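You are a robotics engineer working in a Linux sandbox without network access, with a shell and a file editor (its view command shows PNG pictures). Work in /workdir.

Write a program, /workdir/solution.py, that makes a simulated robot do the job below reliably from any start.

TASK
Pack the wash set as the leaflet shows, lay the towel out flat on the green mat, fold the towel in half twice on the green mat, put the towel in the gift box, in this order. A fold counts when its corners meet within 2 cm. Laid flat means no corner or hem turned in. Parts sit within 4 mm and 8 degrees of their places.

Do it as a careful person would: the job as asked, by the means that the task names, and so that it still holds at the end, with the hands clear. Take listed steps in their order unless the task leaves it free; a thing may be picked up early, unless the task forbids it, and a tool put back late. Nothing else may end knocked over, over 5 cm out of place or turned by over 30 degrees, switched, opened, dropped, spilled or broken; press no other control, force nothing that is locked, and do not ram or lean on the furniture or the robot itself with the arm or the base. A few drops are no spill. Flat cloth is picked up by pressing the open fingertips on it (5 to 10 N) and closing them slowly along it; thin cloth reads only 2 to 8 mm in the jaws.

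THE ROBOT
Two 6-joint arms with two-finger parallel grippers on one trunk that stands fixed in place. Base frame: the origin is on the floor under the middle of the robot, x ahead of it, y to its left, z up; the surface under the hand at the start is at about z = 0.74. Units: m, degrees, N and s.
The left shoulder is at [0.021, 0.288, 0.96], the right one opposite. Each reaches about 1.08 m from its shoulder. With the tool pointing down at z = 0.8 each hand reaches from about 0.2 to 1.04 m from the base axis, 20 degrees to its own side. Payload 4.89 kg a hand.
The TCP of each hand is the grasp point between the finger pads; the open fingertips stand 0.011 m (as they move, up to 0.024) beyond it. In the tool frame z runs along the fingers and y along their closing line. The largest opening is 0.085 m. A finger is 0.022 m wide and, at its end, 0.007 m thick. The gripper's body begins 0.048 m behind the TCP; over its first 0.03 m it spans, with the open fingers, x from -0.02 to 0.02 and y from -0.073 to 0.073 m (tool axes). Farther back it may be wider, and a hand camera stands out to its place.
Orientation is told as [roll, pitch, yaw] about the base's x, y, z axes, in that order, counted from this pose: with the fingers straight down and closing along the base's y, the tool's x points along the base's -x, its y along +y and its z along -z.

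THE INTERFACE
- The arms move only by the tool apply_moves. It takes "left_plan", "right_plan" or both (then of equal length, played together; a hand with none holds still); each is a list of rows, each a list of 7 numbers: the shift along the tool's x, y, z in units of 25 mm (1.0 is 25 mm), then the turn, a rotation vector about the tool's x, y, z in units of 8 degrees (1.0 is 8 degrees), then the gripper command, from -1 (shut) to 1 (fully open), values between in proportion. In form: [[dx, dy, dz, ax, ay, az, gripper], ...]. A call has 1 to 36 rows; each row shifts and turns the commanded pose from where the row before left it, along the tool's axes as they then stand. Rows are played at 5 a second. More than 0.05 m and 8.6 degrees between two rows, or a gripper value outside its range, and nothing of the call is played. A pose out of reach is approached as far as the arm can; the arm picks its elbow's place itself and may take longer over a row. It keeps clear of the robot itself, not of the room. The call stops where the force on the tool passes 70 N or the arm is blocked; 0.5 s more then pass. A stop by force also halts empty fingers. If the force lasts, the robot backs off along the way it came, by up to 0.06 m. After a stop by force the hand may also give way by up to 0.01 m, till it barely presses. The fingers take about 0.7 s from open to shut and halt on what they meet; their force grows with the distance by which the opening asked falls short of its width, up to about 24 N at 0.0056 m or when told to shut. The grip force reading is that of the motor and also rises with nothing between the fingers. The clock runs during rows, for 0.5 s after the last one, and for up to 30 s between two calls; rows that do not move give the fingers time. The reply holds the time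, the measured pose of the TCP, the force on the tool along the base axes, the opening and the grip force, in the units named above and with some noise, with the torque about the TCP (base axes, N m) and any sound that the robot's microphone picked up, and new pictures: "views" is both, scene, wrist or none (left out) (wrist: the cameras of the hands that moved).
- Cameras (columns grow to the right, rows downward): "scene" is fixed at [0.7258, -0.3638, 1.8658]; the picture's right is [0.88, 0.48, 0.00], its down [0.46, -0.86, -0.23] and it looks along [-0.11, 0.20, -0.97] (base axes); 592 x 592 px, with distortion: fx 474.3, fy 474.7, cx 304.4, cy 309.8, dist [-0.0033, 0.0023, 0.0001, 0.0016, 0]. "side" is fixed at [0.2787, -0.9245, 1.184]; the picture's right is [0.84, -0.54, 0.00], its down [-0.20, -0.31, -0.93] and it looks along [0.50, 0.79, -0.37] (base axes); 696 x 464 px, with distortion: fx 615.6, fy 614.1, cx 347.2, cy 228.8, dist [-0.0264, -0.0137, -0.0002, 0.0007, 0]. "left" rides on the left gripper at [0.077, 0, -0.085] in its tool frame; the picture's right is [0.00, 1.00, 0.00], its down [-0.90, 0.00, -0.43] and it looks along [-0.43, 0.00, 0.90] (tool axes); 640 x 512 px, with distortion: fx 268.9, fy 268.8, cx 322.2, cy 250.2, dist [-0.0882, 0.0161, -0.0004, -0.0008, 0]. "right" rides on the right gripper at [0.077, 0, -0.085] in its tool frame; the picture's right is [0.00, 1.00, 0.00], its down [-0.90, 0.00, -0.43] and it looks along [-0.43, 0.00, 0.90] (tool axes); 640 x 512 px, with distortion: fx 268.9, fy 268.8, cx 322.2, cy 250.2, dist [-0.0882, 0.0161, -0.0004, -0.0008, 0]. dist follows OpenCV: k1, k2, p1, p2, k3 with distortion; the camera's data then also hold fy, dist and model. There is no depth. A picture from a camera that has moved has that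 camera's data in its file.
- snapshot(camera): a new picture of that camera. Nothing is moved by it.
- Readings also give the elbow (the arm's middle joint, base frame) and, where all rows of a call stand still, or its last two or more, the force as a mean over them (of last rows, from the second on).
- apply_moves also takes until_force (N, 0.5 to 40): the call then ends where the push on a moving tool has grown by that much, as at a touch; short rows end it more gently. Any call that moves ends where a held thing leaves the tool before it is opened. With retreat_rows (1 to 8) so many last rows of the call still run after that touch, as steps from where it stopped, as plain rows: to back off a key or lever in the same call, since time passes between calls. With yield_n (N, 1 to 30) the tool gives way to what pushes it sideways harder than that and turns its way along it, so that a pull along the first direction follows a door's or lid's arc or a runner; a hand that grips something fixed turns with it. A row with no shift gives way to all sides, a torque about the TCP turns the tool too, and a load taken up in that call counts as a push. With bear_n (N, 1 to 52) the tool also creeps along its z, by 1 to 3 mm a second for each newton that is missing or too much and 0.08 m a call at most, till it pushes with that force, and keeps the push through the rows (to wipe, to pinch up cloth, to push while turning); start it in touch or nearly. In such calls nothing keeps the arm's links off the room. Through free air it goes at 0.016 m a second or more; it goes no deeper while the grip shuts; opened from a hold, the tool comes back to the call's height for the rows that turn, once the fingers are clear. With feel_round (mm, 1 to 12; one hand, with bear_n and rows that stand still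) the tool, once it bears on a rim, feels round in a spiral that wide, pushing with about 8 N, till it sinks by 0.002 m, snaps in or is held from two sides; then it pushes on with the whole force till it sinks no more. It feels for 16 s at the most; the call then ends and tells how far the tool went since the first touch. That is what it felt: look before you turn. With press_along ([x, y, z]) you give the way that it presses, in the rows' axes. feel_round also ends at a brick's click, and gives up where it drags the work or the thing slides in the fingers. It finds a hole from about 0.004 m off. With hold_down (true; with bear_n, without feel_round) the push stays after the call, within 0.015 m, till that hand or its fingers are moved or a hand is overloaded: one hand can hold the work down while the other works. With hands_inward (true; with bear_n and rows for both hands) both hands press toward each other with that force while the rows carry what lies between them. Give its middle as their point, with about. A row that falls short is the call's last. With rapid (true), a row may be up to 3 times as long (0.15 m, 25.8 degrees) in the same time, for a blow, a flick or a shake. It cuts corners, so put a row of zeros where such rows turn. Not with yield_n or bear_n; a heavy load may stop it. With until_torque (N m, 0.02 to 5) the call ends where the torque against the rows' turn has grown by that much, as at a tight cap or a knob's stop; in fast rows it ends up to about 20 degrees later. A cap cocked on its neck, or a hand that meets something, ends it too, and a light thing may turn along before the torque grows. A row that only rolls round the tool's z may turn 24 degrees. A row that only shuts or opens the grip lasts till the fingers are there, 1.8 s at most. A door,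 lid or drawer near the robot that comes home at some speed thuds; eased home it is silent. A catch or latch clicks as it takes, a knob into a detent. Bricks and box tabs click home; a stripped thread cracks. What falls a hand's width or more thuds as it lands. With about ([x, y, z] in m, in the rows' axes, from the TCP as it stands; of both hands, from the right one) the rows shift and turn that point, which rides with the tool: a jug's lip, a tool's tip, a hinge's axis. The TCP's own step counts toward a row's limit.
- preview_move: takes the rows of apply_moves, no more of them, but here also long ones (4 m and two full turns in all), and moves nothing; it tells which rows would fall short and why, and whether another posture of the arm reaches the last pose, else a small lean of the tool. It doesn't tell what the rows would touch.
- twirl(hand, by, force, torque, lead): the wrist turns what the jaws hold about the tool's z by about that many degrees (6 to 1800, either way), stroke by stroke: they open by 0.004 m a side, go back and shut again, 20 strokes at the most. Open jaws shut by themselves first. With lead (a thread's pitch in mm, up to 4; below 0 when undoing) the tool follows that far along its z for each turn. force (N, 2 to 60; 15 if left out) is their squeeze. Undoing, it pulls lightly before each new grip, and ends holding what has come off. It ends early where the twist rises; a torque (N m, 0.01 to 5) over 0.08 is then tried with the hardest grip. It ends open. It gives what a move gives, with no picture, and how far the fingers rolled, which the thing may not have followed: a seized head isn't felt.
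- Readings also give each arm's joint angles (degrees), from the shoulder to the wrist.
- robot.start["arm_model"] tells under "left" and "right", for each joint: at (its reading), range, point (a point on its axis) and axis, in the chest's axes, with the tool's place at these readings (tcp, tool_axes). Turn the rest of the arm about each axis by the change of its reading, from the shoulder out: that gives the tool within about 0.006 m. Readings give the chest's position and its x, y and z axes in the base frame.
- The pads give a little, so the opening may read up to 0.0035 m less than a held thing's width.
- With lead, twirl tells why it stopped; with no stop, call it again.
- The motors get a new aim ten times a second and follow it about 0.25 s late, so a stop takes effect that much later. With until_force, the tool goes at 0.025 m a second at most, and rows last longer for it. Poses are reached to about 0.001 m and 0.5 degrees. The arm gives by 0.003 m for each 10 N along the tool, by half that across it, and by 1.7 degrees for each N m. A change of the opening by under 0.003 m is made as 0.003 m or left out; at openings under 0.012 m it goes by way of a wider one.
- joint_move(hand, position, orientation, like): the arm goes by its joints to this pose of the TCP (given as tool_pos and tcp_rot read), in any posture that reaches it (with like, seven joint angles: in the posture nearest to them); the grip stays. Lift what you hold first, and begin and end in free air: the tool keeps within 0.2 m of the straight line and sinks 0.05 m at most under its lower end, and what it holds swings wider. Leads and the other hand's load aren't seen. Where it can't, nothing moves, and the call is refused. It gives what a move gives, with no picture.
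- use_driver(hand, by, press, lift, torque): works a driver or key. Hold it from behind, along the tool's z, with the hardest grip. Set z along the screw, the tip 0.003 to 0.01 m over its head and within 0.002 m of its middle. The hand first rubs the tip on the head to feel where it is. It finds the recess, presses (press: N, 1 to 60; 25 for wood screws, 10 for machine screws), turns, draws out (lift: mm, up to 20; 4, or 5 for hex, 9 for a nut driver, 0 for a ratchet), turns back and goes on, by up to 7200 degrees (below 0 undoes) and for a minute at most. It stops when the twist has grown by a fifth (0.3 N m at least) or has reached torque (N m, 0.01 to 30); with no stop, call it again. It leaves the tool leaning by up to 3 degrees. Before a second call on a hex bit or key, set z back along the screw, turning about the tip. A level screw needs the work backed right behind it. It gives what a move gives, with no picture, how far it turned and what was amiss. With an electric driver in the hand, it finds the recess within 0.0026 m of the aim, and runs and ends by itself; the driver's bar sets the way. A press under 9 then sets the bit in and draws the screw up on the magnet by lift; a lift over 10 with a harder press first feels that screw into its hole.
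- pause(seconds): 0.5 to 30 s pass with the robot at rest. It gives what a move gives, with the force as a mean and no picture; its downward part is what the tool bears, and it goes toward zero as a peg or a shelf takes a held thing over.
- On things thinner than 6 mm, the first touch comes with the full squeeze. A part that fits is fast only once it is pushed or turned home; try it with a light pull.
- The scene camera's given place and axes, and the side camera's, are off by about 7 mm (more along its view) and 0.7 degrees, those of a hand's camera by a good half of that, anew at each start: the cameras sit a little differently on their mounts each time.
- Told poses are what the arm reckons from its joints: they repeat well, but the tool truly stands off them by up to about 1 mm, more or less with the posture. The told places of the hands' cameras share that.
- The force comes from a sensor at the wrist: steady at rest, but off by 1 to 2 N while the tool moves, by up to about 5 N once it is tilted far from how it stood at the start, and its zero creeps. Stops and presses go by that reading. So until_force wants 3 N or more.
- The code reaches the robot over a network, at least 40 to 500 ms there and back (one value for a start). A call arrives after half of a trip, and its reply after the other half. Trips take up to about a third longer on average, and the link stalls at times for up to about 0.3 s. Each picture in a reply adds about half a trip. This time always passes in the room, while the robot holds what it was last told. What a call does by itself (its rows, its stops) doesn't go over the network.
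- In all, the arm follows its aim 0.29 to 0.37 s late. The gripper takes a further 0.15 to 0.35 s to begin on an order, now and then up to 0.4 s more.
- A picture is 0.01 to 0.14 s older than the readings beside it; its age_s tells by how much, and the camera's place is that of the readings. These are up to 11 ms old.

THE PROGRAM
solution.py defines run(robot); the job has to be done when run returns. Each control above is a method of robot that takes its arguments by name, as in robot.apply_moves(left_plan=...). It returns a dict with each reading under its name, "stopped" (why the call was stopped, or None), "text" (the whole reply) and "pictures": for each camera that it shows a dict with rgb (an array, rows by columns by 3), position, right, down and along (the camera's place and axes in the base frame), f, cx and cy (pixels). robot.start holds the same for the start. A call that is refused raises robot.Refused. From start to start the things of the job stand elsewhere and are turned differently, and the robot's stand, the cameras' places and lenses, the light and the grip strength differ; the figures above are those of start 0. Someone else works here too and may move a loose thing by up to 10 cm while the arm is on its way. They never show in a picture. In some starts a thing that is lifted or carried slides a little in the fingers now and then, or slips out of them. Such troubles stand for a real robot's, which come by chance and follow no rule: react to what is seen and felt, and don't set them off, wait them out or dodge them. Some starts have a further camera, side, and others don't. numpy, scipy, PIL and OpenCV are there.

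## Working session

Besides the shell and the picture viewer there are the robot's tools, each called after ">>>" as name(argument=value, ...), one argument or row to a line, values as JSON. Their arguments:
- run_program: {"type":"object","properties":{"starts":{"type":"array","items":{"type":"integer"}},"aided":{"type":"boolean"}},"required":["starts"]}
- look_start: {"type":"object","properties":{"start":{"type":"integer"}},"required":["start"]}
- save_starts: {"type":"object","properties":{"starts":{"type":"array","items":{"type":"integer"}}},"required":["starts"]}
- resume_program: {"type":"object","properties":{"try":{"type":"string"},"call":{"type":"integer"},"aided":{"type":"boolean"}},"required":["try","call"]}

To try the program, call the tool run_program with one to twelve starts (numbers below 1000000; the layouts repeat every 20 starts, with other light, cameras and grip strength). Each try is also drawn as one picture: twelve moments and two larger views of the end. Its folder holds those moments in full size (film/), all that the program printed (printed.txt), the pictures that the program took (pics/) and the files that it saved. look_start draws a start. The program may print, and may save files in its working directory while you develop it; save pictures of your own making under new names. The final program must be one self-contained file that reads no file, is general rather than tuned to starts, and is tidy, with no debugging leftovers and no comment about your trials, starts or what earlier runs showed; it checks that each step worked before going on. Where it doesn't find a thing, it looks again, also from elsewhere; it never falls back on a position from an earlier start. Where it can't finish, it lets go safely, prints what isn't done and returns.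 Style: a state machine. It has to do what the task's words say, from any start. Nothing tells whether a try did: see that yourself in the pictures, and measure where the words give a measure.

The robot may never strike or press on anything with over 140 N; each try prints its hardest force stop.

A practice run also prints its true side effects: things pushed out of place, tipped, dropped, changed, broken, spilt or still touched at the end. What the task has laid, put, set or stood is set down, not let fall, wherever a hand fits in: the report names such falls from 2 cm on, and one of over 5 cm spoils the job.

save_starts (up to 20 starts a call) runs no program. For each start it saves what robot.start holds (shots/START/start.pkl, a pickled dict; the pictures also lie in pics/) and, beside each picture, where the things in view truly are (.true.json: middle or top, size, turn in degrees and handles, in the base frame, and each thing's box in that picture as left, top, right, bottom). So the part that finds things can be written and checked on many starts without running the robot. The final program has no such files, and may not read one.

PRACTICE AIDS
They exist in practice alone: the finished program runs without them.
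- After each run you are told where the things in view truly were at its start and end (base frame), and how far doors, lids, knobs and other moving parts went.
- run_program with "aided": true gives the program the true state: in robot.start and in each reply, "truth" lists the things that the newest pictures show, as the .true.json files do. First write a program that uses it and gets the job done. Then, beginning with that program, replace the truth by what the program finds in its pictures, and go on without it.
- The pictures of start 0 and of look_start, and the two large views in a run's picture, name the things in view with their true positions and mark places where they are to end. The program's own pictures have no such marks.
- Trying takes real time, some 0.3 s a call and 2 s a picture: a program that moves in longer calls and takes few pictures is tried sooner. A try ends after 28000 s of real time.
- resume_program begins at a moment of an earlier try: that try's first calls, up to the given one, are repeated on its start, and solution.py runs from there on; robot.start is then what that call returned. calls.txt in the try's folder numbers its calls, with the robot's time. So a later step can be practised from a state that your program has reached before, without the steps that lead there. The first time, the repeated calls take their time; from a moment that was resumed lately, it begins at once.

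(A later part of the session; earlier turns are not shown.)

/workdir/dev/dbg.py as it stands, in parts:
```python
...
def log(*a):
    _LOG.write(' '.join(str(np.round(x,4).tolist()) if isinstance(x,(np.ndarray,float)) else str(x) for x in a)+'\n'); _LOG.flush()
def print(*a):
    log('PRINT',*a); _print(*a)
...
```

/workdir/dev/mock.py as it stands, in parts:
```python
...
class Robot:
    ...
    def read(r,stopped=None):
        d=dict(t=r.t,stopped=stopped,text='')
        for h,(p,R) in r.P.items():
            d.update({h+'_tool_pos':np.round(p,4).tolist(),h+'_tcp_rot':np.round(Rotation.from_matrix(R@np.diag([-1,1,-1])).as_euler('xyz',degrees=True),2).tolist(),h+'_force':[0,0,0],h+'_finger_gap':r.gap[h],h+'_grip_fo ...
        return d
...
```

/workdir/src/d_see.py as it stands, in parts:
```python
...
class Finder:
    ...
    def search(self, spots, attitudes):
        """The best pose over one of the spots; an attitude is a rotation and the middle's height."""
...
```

```bash
cd /workdir; sed -n 180,206p runs/018_start8/log.txt | cut -c1-300; grep -n "fetch" -A4 runs/018_start3/log.txt | cut -c1-200 | head -20; python3 - <<'E'
t=open('/workdir/runs/018_start8/texts.txt').read().split('=====')
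for i,x in enumerate(t):
    if '70 N' in x: print(t[i-1][:1500]); print(x[:1500])
E
```

```text
    outline 0.255 [0.1407, 0.1617, 0.1358, 0.1417] [[0.8542, -0.3239], [0.9933, -0.3453], [0.9896, -0.1836], [0.8538, -0.1823]]
    folds 2
STATE fetch None
  [fetch] t=234.9/601 l p=[0.4207, 0.5508, 1.0791] r=[0.0, -0.4, -0.1] F=[-0.5, -0.4, 0.6] gap=0.0852 gf=0.0 r p=[0.9249, -0.2592, 0.8426] r=[-0.1, 0.1, -90.4] F=[0.0, -0.3, 0.5] gap=0.036 gf=0.2 
  [fetch] t=238.6/605 r p=[0.9252, -0.2595, 0.7826] r=[-0.1, 0.1, -90.4] F=[-0.7, -0.3, 2.6] gap=0.0356 gf=0.1 stopped in row 15 (right hand): the force on the tool changed by as much as was asked; the commanded pose now lies on the row's line, as far along as the tool got
  [gather] t=247.5/663 r p=[0.925, -0.2596, 0.7825] r=[-0.2, 0.4, -90.4] F=[-0.4, -0.2, 4.4] gap=0.0048 gf=8.4 
  [fetch] t=255.2/686 r p=[0.8255, 0.1143, 0.7963] r=[6.8, 4.2, -89.7] F=[0.2, -0.3, 0.4] gap=0.0048 gf=7.6 
  [let_go] t=256.3/688 r p=[0.8262, 0.1139, 0.7962] r=[7.0, 4.2, -89.6] F=[0.0, -0.3, -0.2] gap=0.0448 gf=0.1 stopped in row 3 (right hand): the force on the tool passed its limit at 70 N (the readings are from after the stop); the commanded pose is now the measured one
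  [fetch] t=258.5/691 r p=[0.8248, 0.1126, 0.9494] r=[7.1, 4.2, -89.6] F=[0.2, -0.1, -0.1] gap=0.0452 gf=0.1 
STATE judge_towel None
  [look_at_towel] t=263.5/695 l p=[0.86, 0.1071, 1.0553] r=[-2.3, -5.7, 0.2] F=[0.1, -0.4, 0.5] gap=0.0852 gf=0.0 r p=[0.6312, -0.3013, 1.0026] r=[0.2, 0.1, 45.1] F=[-0.3, -0.1, 0.0] gap=0.0852 gf=0.1 
   towel [[0.823, -0.012, 0.75], [0.913, 0.048, 0.745], [0.896, -0.068, 0.745], [0.79, 0.043, 0.764]] 0.29
  look 31 left Tfetch
    outline 0.275 [0.1075, 0.2218, 0.0713, 0.1762] [[0.8507, -0.0503], [0.9579, -0.0425], [0.8418, 0.1465], [0.7799, 0.1111]]
    folds None
STATE drag None
  [pinch] t=265.3/699 l p=[0.8649, 0.0767, 1.0085] r=[-7.7, 5.3, 14.0] F=[-0.5, 0.7, 0.3] gap=0.0744 gf=0.0 
   towel [[0.823, -0.012, 0.75], [0.913, 0.048, 0.745], [0.896, -0.068, 0.745], [0.79, 0.043, 0.764]] 0.29
  look 32 left Tdrag
    agrees True
  [pinch] t=267.3/702 l p=[0.8643, 0.0691, 0.9907] r=[-8.9, 8.3, 17.8] F=[-1.0, 0.6, -0.5] gap=0.0452 gf=0.0 
  [gather] t=271.6/706 l p=[0.8602, 0.0605, 0.9485] r=[-8.9, 8.5, 17.7] F=[-0.4, 0.6, 0.7] gap=0.0 gf=27.3 
  [let_go] t=274.0/708 l p=[0.8589, 0.0611, 1.0005] r=[-9.1, 8.2, 17.8] F=[-0.3, 0.6, -0.2] gap=0.0452 gf=0.1 
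    PINCH False [0.0452]
STATE judge_towel None
  [look_at_towel] t=276.2/711 l p=[0.8592, 0.1066, 1.0545] r=[-2.3, -5.5, 0.3] F=[-0.2, -0.1, 0.7] gap=0.0852 gf=0.1 r p=[0.6313, -0.306, 0.9994] r=[-0.2, 0.1, 45.1] F=[-0.2, 0.1, 0.1] gap=0.0852 gf=0.1 
   towel [[0.823, -0.012, 0.75], [0.913, 0.048, 0.745], [0.896, -0.068, 0.745], [0.79, 0.043, 0.764]] 0.29

t: 255.2
left_tool_pos: [0.4208, 0.551, 1.079]
left_tcp_rot: [0.0, -0.4, -0.1]
left_force: [-0.1, 0.1, 0.2]
left_ft_torque: [-0.02, 0.0, 0.01]
left_finger_gap: 0.0852
left_grip_force: 0.1
left_joint angles: [-40.6, -18.0, 0.0, 114.4, 96.7, 89.7, -40.6]
left_elbow: [-0.0352, 0.3291, 1.3641]
right_tool_pos: [0.8255, 0.1143, 0.7963]
right_tcp_rot: [6.8, 4.2, -89.7]
right_force: [0.2, -0.3, 0.4]
right_ft_torque: [-0.01, -0.02, 0.02]
right_finger_gap: 0.0048
right_grip_force: 7.6
right_joint angles: [26.5, 72.3, 0.0, 27.6, 107.8, 89.3, 116.5]
right_elbow: [0.4189, -0.2329, 1.0898]
right joints allow a turn about the tool's z of: [50.0, -290.0]
chest position: [0.0001, -0.0001, 0.96]
chest axes: [[1.0, 0.0001, -0.0001], [-0.0001, 1.0, 0.0], [0.0001, 0.0, 1.0]]


t: 256.3
left_tool_pos: [0.4207, 0.5509, 1.0791]
left_tcp_rot: [0.0, -0.4, -0.1]
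left_force: [-0.6, 0.1, 0.4]
left_ft_torque: [0.0, -0.08, 0.01]
left_finger_gap: 0.0852
left_grip_force: 0.1
left_joint angles: [-40.6, -18.0, 0.0, 114.4, 96.7, 89.7, -40.6]
left_elbow: [-0.0352, 0.3291, 1.3641]
right_tool_pos: [0.8262, 0.1139, 0.7962]
right_tcp_rot: [7.0, 4.2, -89.6]
right_force: [0.0, -0.3, -0.2]
right_ft_torque: [0.03, 0.03, 0.01]
right_finger_gap: 0.0448
right_grip_force: 0.1
right_joint angles: [26.4, 72.2, 0.0, 27.9, 108.2, 89.4, 116.4]
right_elbow: [0.419, -0.2341, 1.09]
right joints allow a turn about the tool's z of: [50.0, -290.0]
chest position: [-0.0001, -0.0, 0.96]
chest axes: [[1.0, 0.0, 0.0001], [0.0, 1.0, -0.0001], [-0.0001, 0.0001, 1.0]]
stops so far: 1, the hardest at 70 N
stopped in row 3 (right hand): the force on the tool passed its limit at 70 N (the readings are from after the stop); the commanded pose is now the measured one


t: 256.3
left_tool_pos: [0.4207, 0.5509, 1.0791]
left_tcp_rot: [0.0, -0.4, -0.1]
left_force: [-0.6, 0.1, 0.4]
left_ft_torque: [0.0, -0.08, 0.01]
left_finger_gap: 0.0852
left_grip_force: 0.1
left_joint angles: [-40.6, -18.0, 0.0, 114.4, 96.7, 89.7, -40.6]
left_elbow: [-0.0352, 0.3291, 1.3641]
right_tool_pos: [0.8262, 0.1139, 0.7962]
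right_tcp_rot: [7.0, 4.2, -89.6]
right_force: [0.0, -0.3, -0.2]
right_ft_torque: [0.03, 0.03, 0.01]
right_finger_gap: 0.0448
right_grip_force: 0.1
right_joint angles: [26.4, 72.2, 0.0, 27.9, 108.2, 89.4, 116.4]
right_elbow: [0.419, -0.2341, 1.09]
right joints allow a turn about the tool's z of: [50.0, -290.0]
chest position: [-0.0001, -0.0, 0.96]
chest axes: [[1.0, 0.0, 0.0001], [0.0, 1.0, -0.0001], [-0.0001, 0.0001, 1.0]]
stops so far: 1, the hardest at 70 N
stopped in row 3 (right hand): the force on the tool passed its limit at 70 N (the readings are from after the stop); the commanded pose is now the measured one


t: 258.5
left_tool_pos: [0.4207, 0.5508, 1.0791]
left_tcp_rot: [0.0, -0.4, -0.1]
left_force: [-0.4, 0.0, 0.5]
left_ft_torque: [0.01, -0.06, 0.01]
left_finger_gap: 0.0852
left_grip_force: 0.0
left_joint angles: [-40.6, -18.0, 0.0, 114.4, 96.7, 89.7, -40.6]
left_elbow: [-0.0352, 0.3291, 1.3641]
right_tool_pos: [0.8248, 0.1126, 0.9494]
right_tcp_rot: [7.1, 4.2, -89.6]
right_force: [0.2, -0.1, -0.1]
right_ft_torque: [0.0, 0.06, 0.01]
right_finger_gap: 0.0452
right_grip_force: 0.1
right_joint angles: [26.4, 74.1, 0.0, 1.3, 83.7, 89.4, 116.4]
right_elbow: [0.423, -0.232, 1.0759]
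right joints allow a turn about the tool's z of: [0.0, 0.0]
chest position: [-0.0, -0.0001, 0.96]
chest axes: [[1.0, 0.0, 0.0], [0.0, 1.0, 0.0], [0.0, 0.0, 1.0]]
stops so far: 1, the hardest at 70 N


t: 258.5
left_tool_pos: [0.4207, 0.5508, 1.0791]
left_tcp_rot: [0.0, -0.4, -0.1]
left_force: [-0.4, 0.0, 0.5]
left_ft_torque: [0.01, -0.06, 0.01]
left_finger_gap: 0.0852
left_grip_force: 0.0
left_joint angles: [-40.6, -18.0, 0.0, 114.4, 96.7, 89.7, -40.6]
left_elbow: [-0.0352, 0.3291, 1.3641]
right_tool_pos: [0.8248, 0.1126, 0.9494]
right_tcp_rot: [7.1, 4.2, -89.6]
right_force: [0.2, -0.1, -0.1]
right_ft_torque: [0.0, 0.06, 0.01]
right_finger_gap: 0.0452
right_grip_force: 0.1
right_joint angles: [26.4, 74.1, 0.0, 1.3, 83.7, 89.4, 116.4]
right_elbow: [0.423, -0.232, 1.0759]
right joints allow a turn about the tool's z of: [0.0, 0.0]
chest position: [-0.0, -0.0001, 0.96]
chest axes: [[1.0, 0.0, 0.0], [0.0, 1.0, 0.0], [0.0, 0.0, 1.0]]
stops so far: 1, the hardest at 70 N


t: 263.5
left_tool_pos: [0.86, 0.1071, 1.0553]
left_tcp_rot: [-2.3, -5.7, 0.2]
left_force: [0.1, -0.4, 0.5]
left_ft_torque: [0.06, 0.03, 0.01]
left_finger_gap: 0.0852
left_grip_force: 0.0
left_joint angles: [12.1, 52.3, 0.0, 28.1, 86.5, 88.9, 12.2]
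left_elbow: [0.3872, 0.343, 1.22]
right_tool_pos: [0.6312, -0.3013, 1.0026]
right_tcp_rot: [0.2, 0.1, 45.1]
right_force: [-0.3, -0.1, 0.0]
right_ft_torque: [0.0, -0.03, -0.01]
right_finger_gap: 0.0852
right_grip_force: 0.1
right_joint angles: [-1.6, 13.4, 0.0, 95.7, 108.9, 89.9, -46.7]
right_elbow: [0.1579, -0.416, 1.3731]
left joints allow a turn about the tool's z of: [180.0, -160.0]
right joints allow a turn about the tool's z of: [220.0, -120.0]
chest position: [-0.0, -0.0001, 0.96]
chest axes: [[1.0, 0.0, 0.0], [0.0, 1.0, 0.0], [0.0, 0.0, 1.0]]
stops so far: 1, the hardest at 70 N


t: 263.5
left_tool_pos: [0.86, 0.1071, 1.0553]
left_tcp_rot: [-2.3, -5.7, 0.2]
left_force: [0.1, -0.4, 0.5]
left_ft_torque: [0.06, 0.03, 0.01]
left_finger_gap: 0.0852
left_grip_force: 0.0
left_joint angles: [12.1, 52.3, 0.0, 28.1, 86.5, 88.9, 12.2]
left_elbow: [0.3872, 0.343, 1.22]
right_tool_pos: [0.6312, -0.3013, 1.0026]
right_tcp_rot: [0.2, 0.1, 45.1]
right_force: [-0.3, -0.1, 0.0]
right_ft_torque: [0.0, -0.03, -0.01]
right_finger_gap: 0.0852
right_grip_force: 0.1
right_joint angles: [-1.6, 13.4, 0.0, 95.7, 108.9, 89.9, -46.7]
right_elbow: [0.1579, -0.416, 1.3731]
left joints allow a turn about the tool's z of: [180.0, -160.0]
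right joints allow a turn about the tool's z of: [220.0, -120.0]
chest position: [-0.0, -0.0001, 0.96]
chest axes: [[1.0, 0.0, 0.0], [0.0, 1.0, 0.0], [0.0, 0.0, 1.0]]
stops so far: 1, the hardest at 70 N


t: 265.3
left_tool_pos: [0.8649, 0.0767, 1.0085]
left_tcp_rot: [-7.7, 5.3, 14.0]
left_force: [-0.5, 0.7, 0.3]
left_ft_torque: [-0.06, -0.08, 0.04]
left_finger_gap: 0.0744
left_grip_force: 0.0
left_joint angles: [11.7, 68.7, 0.0, 1.1, 68.4, 80.7, 26.0]
left_elbow: [0.446, 0.333, 1.1148]
left hand out of reach, approached as far as the arm can: row 3 (row 3: joint 3 at its end (1 is at the shoulder); short by 0.016 m and 6.0 degrees)
right_tool_pos: [0.6316, -0.3013, 1.0024]
right_tcp_rot: [0.2, 0.1, 45.1]
right_force: [0.0, -0.3, -0.1]
right_ft_torque: [0.05, 0.02, 0.0]
right_finger_gap: 0.0852
right_grip_force: 0.1
right_joint angles: [-1.6, 13.4, 0.0, 95.7, 108.9, 89.9, -46.7]
right_elbow: [0.159, -0.416, 1.3728]
left joints allow a turn about the tool's z of: [200.0, -140.0]
chest position: [0.0001, -0.0001, 0.96]
chest axes: [[1.0, 0.0, -0.0001], [0.0, 1.0, 0.0], [0.0001, 0.0, 1.0]]
stops so far: 1, the hardest at 70 N


t: 265.3
left_tool_pos: [0.8649, 0.0767, 1.0085]
left_tcp_rot: [-7.7, 5.3, 14.0]
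left_force: [-0.5, 0.7, 0.3]
left_ft_torque: [-0.06, -0.08, 0.04]
left_finger_gap: 0.0744
left_grip_force: 0.0
left_joint angles: [11.7, 68.7, 0.0, 1.1, 68.4, 80.7, 26.0]
left_elbow: [0.446, 0.333, 1.1148]
left hand out of reach, approached as far as the arm can: row 3 (row 3: joint 3 at its end (1 is at the shoulder); short by 0.016 m and 6.0 degrees)
right_tool_pos: [0.6316, -0.3013, 1.0024]
right_tcp_rot: [0.2, 0.1, 45.1]
right_force: [0.0, -0.3, -0.1]
right_ft_torque: [0.05, 0.02, 0.0]
right_finger_gap: 0.0852
right_grip_force: 0.1
right_joint angles: [-1.6, 13.4, 0.0, 95.7, 108.9, 89.9, -46.7]
right_elbow: [0.159, -0.416, 1.3728]
left joints allow a turn about the tool's z of: [200.0, -140.0]
chest position: [0.0001, -0.0001, 0.96]
chest axes: [[1.0, 0.0, -0.0001], [0.0, 1.0, 0.0], [0.0001, 0.0, 1.0]]
stops so far: 1, the hardest at 70 N


t: 267.3
left_tool_pos: [0.8643, 0.0691, 0.9907]
left_tcp_rot: [-8.9, 8.3, 17.8]
left_force: [-1.0, 0.6, -0.5]
left_ft_torque: [-0.09, -0.14, 0.07]
left_finger_gap: 0.0452
left_grip_force: 0.0
left_joint angles: [11.5, 69.6, 0.0, 2.0, 68.7, 78.1, 29.6]
left_elbow: [0.449, 0.3342, 1.1079]
left hand out of reach, approached as far as the arm can: row 2 (row 2: joint 3 at its end (1 is at the shoulder); short by 0.019 m and 5.0 degrees)
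right_tool_pos: [0.6317, -0.301, 1.0024]
right_tcp_rot: [0.2, 0.1, 45.1]
right_force: [-0.5, -0.1, 0.1]
right_ft_torque: [0.01, -0.05, 0.01]
right_finger_gap: 0.0852
right_grip_force: 0.1
right_joint angles: [-1.6, 13.5, 0.0, 95.7, 108.9, 89.9, -46.7]
right_elbow: [0.159, -0.416, 1.3728]
left joints allow a turn about the tool's z of: [200.0, -140.0]
chest position: [-0.0, -0.0001, 0.96]
chest axes: [[1.0, 0.0, 0.0], [0.0, 1.0, 0.0], [0.0, 0.0, 1.0]]
stops so far: 1, the hardest at 70 N


t: 267.3
left_tool_pos: [0.8643, 0.0691, 0.9907]
left_tcp_rot: [-8.9, 8.3, 17.8]
left_force: [-1.0, 0.6, -0.5]
left_ft_torque: [-0.09, -0.14, 0.07]
left_finger_gap: 0.0452
left_grip_force: 0.0
left_joint angles: [11.5, 69.6, 0.0, 2.0, 68.7, 78.1, 29.6]
left_elbow: [0.449, 0.3342, 1.1079]
left hand out of reach, approached as far as the arm can: row 2 (row 2: joint 3 at its end (1 is at the shoulder); short by 0.019 m and 5.0 degrees)
right_tool_pos: [0.6317, -0.301, 1.0024]
right_tcp_rot: [0.2, 0.1, 45.1]
right_force: [-0.5, -0.1, 0.1]
right_ft_torque: [0.01, -0.05, 0.01]
right_finger_gap: 0.0852
right_grip_force: 0.1
right_joint angles: [-1.6, 13.5, 0.0, 95.7, 108.9, 89.9, -46.7]
right_elbow: [0.159, -0.416, 1.3728]
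left joints allow a turn about the tool's z of: [200.0, -140.0]
chest position: [-0.0, -0.0001, 0.96]
chest axes: [[1.0, 0.0, 0.0], [0.0, 1.0, 0.0], [0.0, 0.0, 1.0]]
stops so far: 1, the hardest at 70 N


t: 271.6
left_tool_pos: [0.8602, 0.0605, 0.9485]
left_tcp_rot: [-8.9, 8.5, 17.7]
left_force: [-0.4, 0.6, 0.7]
left_mean force: [-0.43, 0.57, 0.25]
left_ft_torque: [-0.04, -0.09, 0.04]
left_finger_gap: 0.0
left_grip_force: 27.3
left_joint angles: [12.1, 63.5, 0.0, 20.6, 81.1, 78.1, 30.2]
left_elbow: [0.43, 0.334, 1.1499]
right_tool_pos: [0.6317, -0.3011, 1.0024]
right_tcp_rot: [0.2, 0.1, 45.1]
right_force: [0.0, -0.2, 0.1]
right_mean force: [-0.16, -0.16, 0.2]
right_ft_torque: [0.02, 0.02, 0.03]
right_finger_gap: 0.0852
right_grip_force: 0.0
right_joint angles: [-1.6, 13.4, 0.0, 95.7, 108.9, 89.9, -46.7]
right_elbow: [0.159, -0.416, 1.3728]
left joints allow a turn about the tool's z of: [200.0, -140.0]
chest position: [-0.0, -0.0001, 0.96]
chest axes: [[1.0, 0.0, 0.0], [0.0, 1.0, 0.0], [0.0, 0.0, 1.0]]
stops so far: 1, the hardest at 70 N


t: 271.6
left_tool_pos: [0.8602, 0.0605, 0.9485]
left_tcp_rot: [-8.9, 8.5, 17.7]
left_force: [-0.4, 0.6, 0.7]
left_mean force: [-0.43, 0.57, 0.25]
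left_ft_torque: [-0.04, -0.09, 0.04]
left_finger_gap: 0.0
left_grip_force: 27.3
left_joint angles: [12.1, 63.5, 0.0, 20.6, 81.1, 78.1, 30.2]
left_elbow: [0.43, 0.334, 1.1499]
right_tool_pos: [0.6317, -0.3011, 1.0024]
right_tcp_rot: [0.2, 0.1, 45.1]
right_force: [0.0, -0.2, 0.1]
right_mean force: [-0.16, -0.16, 0.2]
right_ft_torque: [0.02, 0.02, 0.03]
right_finger_gap: 0.0852
right_grip_force: 0.0
right_joint angles: [-1.6, 13.4, 0.0, 95.7, 108.9, 89.9, -46.7]
right_elbow: [0.159, -0.416, 1.3728]
left joints allow a turn about the tool's z of: [200.0, -140.0]
chest position: [-0.0, -0.0001, 0.96]
chest axes: [[1.0, 0.0, 0.0], [0.0, 1.0, 0.0], [0.0, 0.0, 1.0]]
stops so far: 1, the hardest at 70 N


t: 274.0
left_tool_pos: [0.8589, 0.0611, 1.0005]
left_tcp_rot: [-9.1, 8.2, 17.8]
left_force: [-0.3, 0.6, -0.2]
left_ft_torque: [-0.07, -0.04, 0.03]
left_finger_gap: 0.0452
left_grip_force: 0.1
left_joint angles: [12.1, 69.3, 0.0, 1.1, 67.9, 78.1, 30.2]
left_elbow: [0.4471, 0.3298, 1.1101]
left hand out of reach, approached as far as the arm can: row 8 (row 8: joint 3 at its end (1 is at the shoulder); short by 0.018 m and 0.0 degrees)
right_tool_pos: [0.6317, -0.3011, 1.0024]
right_tcp_rot: [0.2, 0.1, 45.1]
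right_force: [-0.1, -0.2, -0.1]
right_ft_torque: [0.02, 0.0, 0.01]
right_finger_gap: 0.0852
right_grip_force: 0.2
right_joint angles: [-1.6, 13.4, 0.0, 95.7, 108.9, 89.9, -46.7]
right_elbow: [0.159, -0.416, 1.3728]
left joints allow a turn about the tool's z of: [200.0, -140.0]
chest position: [0.0001, -0.0001, 0.96]
chest axes: [[1.0, 0.0, -0.0001], [0.0, 1.0, 0.0], [0.0001, 0.0, 1.0]]
stops so far: 1, the hardest at 70 N
< truncated lines 361-2743 >
...0.19, -0.02]
right_finger_gap: 0.0852
right_grip_force: 0.2
right_joint angles: [27.6, 32.8, 0.0, 113.5, 189.4, 103.3, 103.8]
right_elbow: [0.2609, -0.3072, 1.3172]
left joints allow a turn about the tool's z of: [130.0, -210.0]
right joints allow a turn about the tool's z of: [70.0, -280.0]
chest position: [-0.0, -0.0001, 0.96]
chest axes: [[1.0, 0.0, 0.0], [0.0, 1.0, 0.0], [0.0, 0.0, 1.0]]
stops so far: 1, the hardest at 70 N


t: 460.9
left_tool_pos: [0.4215, 0.55, 1.0813]
left_tcp_rot: [0.1, 0.1, -0.2]
left_force: [-0.4, -0.7, 1.0]
left_ft_torque: [0.11, -0.08, 0.03]
left_finger_gap: 0.0832
left_grip_force: 0.1
left_joint angles: [-40.1, -17.8, 0.0, 113.8, 96.1, 90.2, -40.3]
left_elbow: [-0.035, 0.331, 1.365]
right_tool_pos: [0.6279, -0.0343, 0.8882]
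right_tcp_rot: [44.8, 0.1, -81.5]
right_force: [0.5, 0.0, 1.0]
right_ft_torque: [-0.06, 0.19, -0.02]
right_finger_gap: 0.0852
right_grip_force: 0.2
right_joint angles: [27.6, 32.8, 0.0, 113.5, 189.4, 103.3, 103.8]
right_elbow: [0.2609, -0.3072, 1.3172]
left joints allow a turn about the tool's z of: [130.0, -210.0]
right joints allow a turn about the tool's z of: [70.0, -280.0]
chest position: [-0.0, -0.0001, 0.96]
chest axes: [[1.0, 0.0, 0.0], [0.0, 1.0, 0.0], [0.0, 0.0, 1.0]]
stops so far: 1, the hardest at 70 N


t: 462.7
left_tool_pos: [0.4215, 0.5501, 1.0813]
left_tcp_rot: [0.1, 0.1, -0.1]
left_force: [-0.2, -0.3, 0.7]
left_ft_torque: [0.06, -0.05, 0.04]
left_finger_gap: 0.0832
left_grip_force: 0.0
left_joint angles: [-40.1, -17.8, 0.0, 113.8, 96.1, 90.2, -40.3]
left_elbow: [-0.035, 0.331, 1.365]
right_tool_pos: [0.6255, -0.034, 0.7497]
right_tcp_rot: [48.1, 0.0, -81.5]
right_force: [0.6, 0.2, 1.3]
right_ft_torque: [-0.1, 0.23, -0.03]
right_finger_gap: 0.0852
right_grip_force: 0.0
right_joint angles: [28.2, 52.8, 0.0, 111.8, 211.0, 104.6, 103.4]
right_elbow: [0.3551, -0.254, 1.2171]
right joints allow a turn about the tool's z of: [70.0, -270.0]
chest position: [-0.0, -0.0001, 0.96]
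chest axes: [[1.0, 0.0, 0.0], [0.0, 1.0, 0.0], [0.0, 0.0, 1.0]]
stops so far: 1, the hardest at 70 N


t: 462.7
left_tool_pos: [0.4215, 0.5501, 1.0813]
left_tcp_rot: [0.1, 0.1, -0.1]
left_force: [-0.2, -0.3, 0.7]
left_ft_torque: [0.06, -0.05, 0.04]
left_finger_gap: 0.0832
left_grip_force: 0.0
left_joint angles: [-40.1, -17.8, 0.0, 113.8, 96.1, 90.2, -40.3]
left_elbow: [-0.035, 0.331, 1.365]
right_tool_pos: [0.6255, -0.034, 0.7497]
right_tcp_rot: [48.1, 0.0, -81.5]
right_force: [0.6, 0.2, 1.3]
right_ft_torque: [-0.1, 0.23, -0.03]
right_finger_gap: 0.0852
right_grip_force: 0.0
right_joint angles: [28.2, 52.8, 0.0, 111.8, 211.0, 104.6, 103.4]
right_elbow: [0.3551, -0.254, 1.2171]
right joints allow a turn about the tool's z of: [70.0, -270.0]
chest position: [-0.0, -0.0001, 0.96]
chest axes: [[1.0, 0.0, 0.0], [0.0, 1.0, 0.0], [0.0, 0.0, 1.0]]
stops so far: 1, the hardest at 70 N


t: 465.9
left_tool_pos: [0.4214, 0.55, 1.0813]
left_tcp_rot: [0.1, 0.1, -0.1]
left_force: [-0.4, -0.5, 0.8]
left_ft_torque: [0.09, -0.07, 0.04]
left_finger_gap: 0.0832
left_grip_force: 0.1
left_joint angles: [-40.1, -17.8, 0.0, 113.8, 96.1, 90.2, -40.3]
left_elbow: [-0.035, 0.331, 1.365]
right_tool_pos: [0.6647, -0.0274, 0.7501]
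right_tcp_rot: [48.0, -0.1, -81.5]
right_force: [0.4, 0.0, 1.2]
right_ft_torque: [-0.08, 0.18, -0.02]
right_finger_gap: 0.0852
right_grip_force: 0.1
right_joint angles: [26.9, 54.3, 0.0, 106.0, 206.8, 103.6, 102.5]
right_elbow: [0.3651, -0.2579, 1.2081]
right joints allow a turn about the tool's z of: [70.0, -270.0]
chest position: [-0.0, -0.0001, 0.96]
chest axes: [[1.0, 0.0, 0.0], [0.0, 1.0, 0.0], [0.0, 0.0, 1.0]]
stops so far: 1, the hardest at 70 N


t: 465.9
left_tool_pos: [0.4214, 0.55, 1.0813]
left_tcp_rot: [0.1, 0.1, -0.1]
left_force: [-0.4, -0.5, 0.8]
left_ft_torque: [0.09, -0.07, 0.04]
left_finger_gap: 0.0832
left_grip_force: 0.1
left_joint angles: [-40.1, -17.8, 0.0, 113.8, 96.1, 90.2, -40.3]
left_elbow: [-0.035, 0.331, 1.365]
right_tool_pos: [0.6647, -0.0274, 0.7501]
right_tcp_rot: [48.0, -0.1, -81.5]
right_force: [0.4, 0.0, 1.2]
right_ft_torque: [-0.08, 0.18, -0.02]
right_finger_gap: 0.0852
right_grip_force: 0.1
right_joint angles: [26.9, 54.3, 0.0, 106.0, 206.8, 103.6, 102.5]
right_elbow: [0.3651, -0.2579, 1.2081]
right joints allow a turn about the tool's z of: [70.0, -270.0]
chest position: [-0.0, -0.0001, 0.96]
chest axes: [[1.0, 0.0, 0.0], [0.0, 1.0, 0.0], [0.0, 0.0, 1.0]]
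stops so far: 1, the hardest at 70 N


t: 472.3
left_tool_pos: [0.4213, 0.55, 1.0814]
left_tcp_rot: [0.1, 0.1, -0.1]
left_force: [-0.3, -0.8, 0.5]
left_mean force: [-0.26, -0.66, 0.55]
left_ft_torque: [0.13, -0.06, 0.04]
left_finger_gap: 0.0832
left_grip_force: 0.0
left_joint angles: [-40.1, -17.8, 0.0, 113.8, 96.1, 90.2, -40.3]
left_elbow: [-0.035, 0.331, 1.365]
right_tool_pos: [0.6337, -0.0309, 0.7687]
right_tcp_rot: [40.4, 0.2, -81.7]
right_force: [0.9, -0.5, 6.9]
right_mean force: [1.83, 0.05, 6.41]
right_ft_torque: [-0.01, 0.11, -0.02]
right_finger_gap: 0.01
right_grip_force: 28.8
right_joint angles: [27.2, 46.7, 0.0, 110.4, 196.0, 101.9, 104.7]
right_elbow: [0.3319, -0.2722, 1.251]
right joints allow a turn about the tool's z of: [70.0, -280.0]
chest position: [-0.0001, -0.0001, 0.96]
chest axes: [[1.0, 0.0, 0.0001], [0.0, 1.0, 0.0], [-0.0001, 0.0, 1.0]]
stops so far: 1, the hardest at 70 N


t: 472.3
left_tool_pos: [0.4213, 0.55, 1.0814]
left_tcp_rot: [0.1, 0.1, -0.1]
left_force: [-0.3, -0.8, 0.5]
left_mean force: [-0.26, -0.66, 0.55]
left_ft_torque: [0.13, -0.06, 0.04]
left_finger_gap: 0.0832
left_grip_force: 0.0
left_joint angles: [-40.1, -17.8, 0.0, 113.8, 96.1, 90.2, -40.3]
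left_elbow: [-0.035, 0.331, 1.365]
right_tool_pos: [0.6337, -0.0309, 0.7687]
right_tcp_rot: [40.4, 0.2, -81.7]
right_force: [0.9, -0.5, 6.9]
right_mean force: [1.83, 0.05, 6.41]
right_ft_torque: [-0.01, 0.11, -0.02]
right_finger_gap: 0.01
right_grip_force: 28.8
right_joint angles: [27.2, 46.7, 0.0, 110.4, 196.0, 101.9, 104.7]
right_elbow: [0.3319, -0.2722, 1.251]
right joints allow a turn about the tool's z of: [70.0, -280.0]
chest position: [-0.0001, -0.0001, 0.96]
chest axes: [[1.0, 0.0, 0.0001], [0.0, 1.0, 0.0], [-0.0001, 0.0, 1.0]]
stops so far: 1, the hardest at 70 N


t: 475.8
left_tool_pos: [0.4215, 0.5501, 1.0813]
left_tcp_rot: [0.1, 0.1, -0.1]
left_force: [-0.2, -0.9, 0.5]
left_ft_torque: [0.14, -0.06, 0.04]
left_finger_gap: 0.0832
left_grip_force: 0.1
left_joint angles: [-40.1, -17.8, 0.0, 113.8, 96.1, 90.2, -40.3]
left_elbow: [-0.035, 0.331, 1.365]
right_tool_pos: [0.7368, -0.0169, 0.9529]
right_tcp_rot: [44.7, 0.0, -81.7]
right_force: [0.6, 0.0, 0.1]
right_ft_torque: [-0.08, 0.31, -0.02]
right_finger_gap: 0.0092
right_grip_force: 26.9
right_joint angles: [24.5, 35.3, 0.0, 94.4, 173.2, 101.3, 101.7]
right_elbow: [0.2809, -0.312, 1.3069]
right joints allow a turn about the tool's z of: [70.0, -270.0]
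chest position: [0.0001, -0.0001, 0.96]
chest axes: [[1.0, 0.0, -0.0001], [0.0, 1.0, 0.0], [0.0001, 0.0, 1.0]]
stops so far: 1, the hardest at 70 N


t: 475.8
left_tool_pos: [0.4215, 0.5501, 1.0813]
left_tcp_rot: [0.1, 0.1, -0.1]
left_force: [-0.2, -0.9, 0.5]
left_ft_torque: [0.14, -0.06, 0.04]
left_finger_gap: 0.0832
left_grip_force: 0.1
left_joint angles: [-40.1, -17.8, 0.0, 113.8, 96.1, 90.2, -40.3]
left_elbow: [-0.035, 0.331, 1.365]
right_tool_pos: [0.7368, -0.0169, 0.9529]
right_tcp_rot: [44.7, 0.0, -81.7]
right_force: [0.6, 0.0, 0.1]
right_ft_torque: [-0.08, 0.31, -0.02]
right_finger_gap: 0.0092
right_grip_force: 26.9
right_joint angles: [24.5, 35.3, 0.0, 94.4, 173.2, 101.3, 101.7]
right_elbow: [0.2809, -0.312, 1.3069]
right joints allow a turn about the tool's z of: [70.0, -270.0]
chest position: [0.0001, -0.0001, 0.96]
chest axes: [[1.0, 0.0, -0.0001], [0.0, 1.0, 0.0], [0.0001, 0.0, 1.0]]
stops so far: 1, the hardest at 70 N


t: 479.4
left_tool_pos: [0.4215, 0.55, 1.0813]
left_tcp_rot: [0.1, 0.1, -0.2]
left_force: [0.3, -0.5, 0.4]
left_ft_torque: [0.08, 0.01, 0.03]
left_finger_gap: 0.0832
left_grip_force: 0.1
left_joint angles: [-40.1, -17.8, 0.0, 113.8, 96.1, 90.2, -40.3]
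left_elbow: [-0.035, 0.331, 1.365]
right_tool_pos: [0.8949, -0.2661, 0.9576]
right_tcp_rot: [45.0, -0.2, -89.9]
right_force: [0.5, 0.4, 0.8]
right_ft_torque: [-0.16, 0.31, -0.01]
right_finger_gap: 0.0092
right_grip_force: 26.1
right_joint angles: [1.8, 40.6, 0.0, 84.4, 169.9, 91.3, 91.0]
right_elbow: [0.3361, -0.4048, 1.2831]
right joints allow a turn about the tool's z of: [80.0, -260.0]
chest position: [-0.0, -0.0001, 0.96]
chest axes: [[1.0, 0.0, 0.0], [0.0, 1.0, 0.0], [0.0, 0.0, 1.0]]
stops so far: 1, the hardest at 70 N


t: 479.4
left_tool_pos: [0.4215, 0.55, 1.0813]
left_tcp_rot: [0.1, 0.1, -0.2]
left_force: [0.3, -0.5, 0.4]
left_ft_torque: [0.08, 0.01, 0.03]
left_finger_gap: 0.0832
left_grip_force: 0.1
left_joint angles: [-40.1, -17.8, 0.0, 113.8, 96.1, 90.2, -40.3]
left_elbow: [-0.035, 0.331, 1.365]
right_tool_pos: [0.8949, -0.2661, 0.9576]
right_tcp_rot: [45.0, -0.2, -89.9]
right_force: [0.5, 0.4, 0.8]
right_ft_torque: [-0.16, 0.31, -0.01]
right_finger_gap: 0.0092
right_grip_force: 26.1
right_joint angles: [1.8, 40.6, 0.0, 84.4, 169.9, 91.3, 91.0]
right_elbow: [0.3361, -0.4048, 1.2831]
right joints allow a turn about the tool's z of: [80.0, -260.0]
chest position: [-0.0, -0.0001, 0.96]
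chest axes: [[1.0, 0.0, 0.0], [0.0, 1.0, 0.0], [0.0, 0.0, 1.0]]
stops so far: 1, the hardest at 70 N


t: 484.4
left_tool_pos: [0.4214, 0.5501, 1.0813]
left_tcp_rot: [0.1, 0.1, -0.1]
left_force: [0.1, -0.6, 0.2]
left_ft_torque: [0.11, -0.01, 0.03]
left_finger_gap: 0.0832
left_grip_force: 0.0
left_joint angles: [-40.1, -17.8, 0.0, 113.8, 96.1, 90.2, -40.3]
left_elbow: [-0.035, 0.331, 1.365]
right_tool_pos: [0.8647, -0.2657, 0.7995]
right_tcp_rot: [45.0, -0.2, -89.9]
right_force: [1.0, 0.3, 1.1]
right_ft_torque: [-0.11, 0.32, 0.0]
right_finger_gap: 0.0092
right_grip_force: 26.8
right_joint angles: [1.9, 52.7, 0.0, 91.5, 189.1, 91.4, 91.1]
right_elbow: [0.398, -0.4021, 1.218]
right joints allow a turn about the tool's z of: [80.0, -260.0]
chest position: [-0.0, -0.0001, 0.96]
chest axes: [[1.0, 0.0, 0.0], [0.0, 1.0, 0.0], [0.0, 0.0, 1.0]]
stops so far: 1, the hardest at 70 N


t: 484.4
left_tool_pos: [0.4214, 0.5501, 1.0813]
left_tcp_rot: [0.1, 0.1, -0.1]
left_force: [0.1, -0.6, 0.2]
left_ft_torque: [0.11, -0.01, 0.03]
left_finger_gap: 0.0832
left_grip_force: 0.0
left_joint angles: [-40.1, -17.8, 0.0, 113.8, 96.1, 90.2, -40.3]
left_elbow: [-0.035, 0.331, 1.365]
right_tool_pos: [0.8647, -0.2657, 0.7995]
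right_tcp_rot: [45.0, -0.2, -89.9]
right_force: [1.0, 0.3, 1.1]
right_ft_torque: [-0.11, 0.32, 0.0]
right_finger_gap: 0.0092
right_grip_force: 26.8
right_joint angles: [1.9, 52.7, 0.0, 91.5, 189.1, 91.4, 91.1]
right_elbow: [0.398, -0.4021, 1.218]
right joints allow a turn about the tool's z of: [80.0, -260.0]
chest position: [-0.0, -0.0001, 0.96]
chest axes: [[1.0, 0.0, 0.0], [0.0, 1.0, 0.0], [0.0, 0.0, 1.0]]
stops so far: 1, the hardest at 70 N


t: 488.7
left_tool_pos: [0.4215, 0.55, 1.0813]
left_tcp_rot: [0.1, 0.1, -0.2]
left_force: [0.4, -0.5, 0.7]
left_ft_torque: [0.09, 0.04, 0.03]
left_finger_gap: 0.0832
left_grip_force: 0.0
left_joint angles: [-40.1, -17.8, 0.0, 113.8, 96.1, 90.2, -40.3]
left_elbow: [-0.035, 0.331, 1.365]
right_tool_pos: [0.835, -0.2653, 0.9025]
right_tcp_rot: [44.9, -0.4, -90.2]
right_force: [0.7, 0.2, 0.6]
right_ft_torque: [-0.07, 0.19, -0.07]
right_finger_gap: 0.05
right_grip_force: 0.1
right_joint angles: [2.1, 39.4, 0.0, 97.2, 181.5, 91.9, 91.4]
right_elbow: [0.3289, -0.403, 1.2881]
right joints allow a turn about the tool's z of: [80.0, -260.0]
chest position: [-0.0, -0.0001, 0.96]
chest axes: [[1.0, 0.0, 0.0], [0.0, 1.0, 0.0], [0.0, 0.0, 1.0]]
stops so far: 1, the hardest at 70 N


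t: 488.7
left_tool_pos: [0.4215, 0.55, 1.0813]
left_tcp_rot: [0.1, 0.1, -0.2]
left_force: [0.4, -0.5, 0.7]
left_ft_torque: [0.09, 0.04, 0.03]
left_finger_gap: 0.0832
left_grip_force: 0.0
left_joint angles: [-40.1, -17.8, 0.0, 113.8, 96.1, 90.2, -40.3]
left_elbow: [-0.035, 0.331, 1.365]
right_tool_pos: [0.835, -0.2653, 0.9025]
right_tcp_rot: [44.9, -0.4, -90.2]
right_force: [0.7, 0.2, 0.6]
right_ft_torque: [-0.07, 0.19, -0.07]
right_finger_gap: 0.05
right_grip_force: 0.1
right_joint angles: [2.1, 39.4, 0.0, 97.2, 181.5, 91.9, 91.4]
right_elbow: [0.3289, -0.403, 1.2881]
right joints allow a turn about the tool's z of: [80.0, -260.0]
chest position: [-0.0, -0.0001, 0.96]
chest axes: [[1.0, 0.0, 0.0], [0.0, 1.0, 0.0], [0.0, 0.0, 1.0]]
stops so far: 1, the hardest at 70 N


t: 491.9
left_tool_pos: [0.4214, 0.5501, 1.0813]
left_tcp_rot: [0.2, 0.1, -0.1]
left_force: [-0.1, -0.1, 1.2]
left_ft_torque: [0.05, -0.04, 0.05]
left_finger_gap: 0.0832
left_grip_force: 0.1
left_joint angles: [-40.1, -17.8, 0.0, 113.8, 96.1, 90.2, -40.3]
left_elbow: [-0.035, 0.331, 1.365]
right_tool_pos: [0.9141, -0.2585, 0.9923]
right_tcp_rot: [0.8, -4.0, 0.1]
right_force: [-0.8, -0.7, -0.3]
right_ft_torque: [0.09, -0.12, 0.02]
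right_finger_gap: 0.0852
right_grip_force: 0.1
right_joint angles: [1.6, 55.5, 0.0, 30.6, 90.2, 89.3, 1.5]
right_elbow: [0.4099, -0.403, 1.2]
right joints allow a turn about the tool's z of: [170.0, -170.0]
chest position: [-0.0, -0.0, 0.96]
chest axes: [[1.0, 0.0001, 0.0], [-0.0001, 1.0, -0.0001], [0.0, 0.0001, 1.0]]
stops so far: 1, the hardest at 70 N


t: 491.9
left_tool_pos: [0.4214, 0.5501, 1.0813]
left_tcp_rot: [0.2, 0.1, -0.1]
left_force: [-0.1, -0.1, 1.2]
left_ft_torque: [0.05, -0.04, 0.05]
left_finger_gap: 0.0832
left_grip_force: 0.1
left_joint angles: [-40.1, -17.8, 0.0, 113.8, 96.1, 90.2, -40.3]
left_elbow: [-0.035, 0.331, 1.365]
right_tool_pos: [0.9141, -0.2585, 0.9923]
right_tcp_rot: [0.8, -4.0, 0.1]
right_force: [-0.8, -0.7, -0.3]
right_ft_torque: [0.09, -0.12, 0.02]
right_finger_gap: 0.0852
right_grip_force: 0.1
right_joint angles: [1.6, 55.5, 0.0, 30.6, 90.2, 89.3, 1.5]
right_elbow: [0.4099, -0.403, 1.2]
right joints allow a turn about the tool's z of: [170.0, -170.0]
chest position: [-0.0, -0.0, 0.96]
chest axes: [[1.0, 0.0001, 0.0], [-0.0001, 1.0, -0.0001], [0.0, 0.0001, 1.0]]
stops so far: 1, the hardest at 70 N


t: 496.3
left_tool_pos: [0.4202, 0.55, 1.0803]
left_tcp_rot: [0.1, 0.1, -0.2]
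left_force: [0.1, -0.3, 0.8]
left_ft_torque: [0.07, 0.02, 0.01]
left_finger_gap: 0.0832
left_grip_force: 0.0
left_joint angles: [-40.2, -17.9, 0.0, 114.1, 96.2, 90.2, -40.4]
left_elbow: [-0.0349, 0.3301, 1.3641]
right_tool_pos: [0.4199, -0.5491, 1.0806]
right_tcp_rot: [0.1, -0.2, 0.2]
right_force: [-1.1, -0.3, 0.2]
right_ft_torque: [0.04, -0.14, 0.03]
right_finger_gap: 0.0852
right_grip_force: 0.1
right_joint angles: [-40.4, -18.1, 0.0, 114.2, 96.1, 89.8, -40.5]
right_elbow: [-0.0363, -0.329, 1.3641]
left joints allow a turn about the tool's z of: [130.0, -210.0]
right joints allow a turn about the tool's z of: [210.0, -130.0]
chest position: [-0.0, -0.0, 0.96]
chest axes: [[1.0, -0.0001, 0.0], [0.0001, 1.0, -0.0001], [0.0, 0.0001, 1.0]]
stops so far: 1, the hardest at 70 N
grep: runs/018_start3/log.txt: No such file or directory
```

```bash
cd /workdir; python3 - <<'E'
import glob,re,collections
for d in sorted(glob.glob('runs/01[5-8]_*')):
    T=open(d+'/texts.txt').read().split('=====\n'); L=[l for l in open(d+'/log.txt') if l.startswith('  [')]
    out=[]
    for t,l in zip(T,L):
        m=re.search(r'(\w+) hand out of reach.*?short by ([\d.]+) m and ([\d.]+)',t)
        if m: out.append(l.split()[0]+m.group(1)[0]+m.group(2))
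    if out: print(d,' '.join(out)[:300])
E
```

```text
runs/016_start10 [trial]r0.011 [trial]r0.011 [trial]r0.004 [trial]r0.006 [trial]r0.017
runs/016_start16 [trial]r0.006 [trial]r0.005 [trial]r0.005 [trial]r0.006 [trial]r0.004 [trial]r0.006
runs/016_start18 [trial]r0.02
runs/016_start3 [trial]r0.028 [trial]r0.003 [trial]r0.005 [trial]r0.028 [trial]r0.003 [trial]r0.005
runs/018_start0 [pinch]l0.027 [pinch]l0.031 [pinch]l0.019 [pinch]l0.03 [pinch]l0.016 [let_go]l0.018 [pinch]l0.017 [pinch]l0.009 [pinch]r0.009 [pinch]r0.016 [pinch]r0.011 [pinch]r0.017 [pinch]r0.011 [pinch]r0.016 [pinch]r0.009 [pinch]r0.015 [pinch]r0.005 [pinch]r0.01 [pinch]r0.009 [pinch]r0.016 [pinch]r0.009 [pinch]
runs/018_start10 [take_packet]r0.007 [pinch]l0.024 [pinch]l0.017 [pinch]l0.025 [pinch]l0.008 [take_packet]r0.006
runs/018_start12 [take_packet]r0.008 [take_packet]r0.003
runs/018_start16 [pinch]l0.008 [pinch]l0.024 [pinch]l0.017
runs/018_start2 [pinch]l0.021 [pinch]l0.011
runs/018_start7 [fetch]r0.008
runs/018_start8 [pinch]l0.016 [pinch]l0.019 [let_go]l0.018 [pinch]l0.016 [pinch]l0.019 [let_go]l0.018
```

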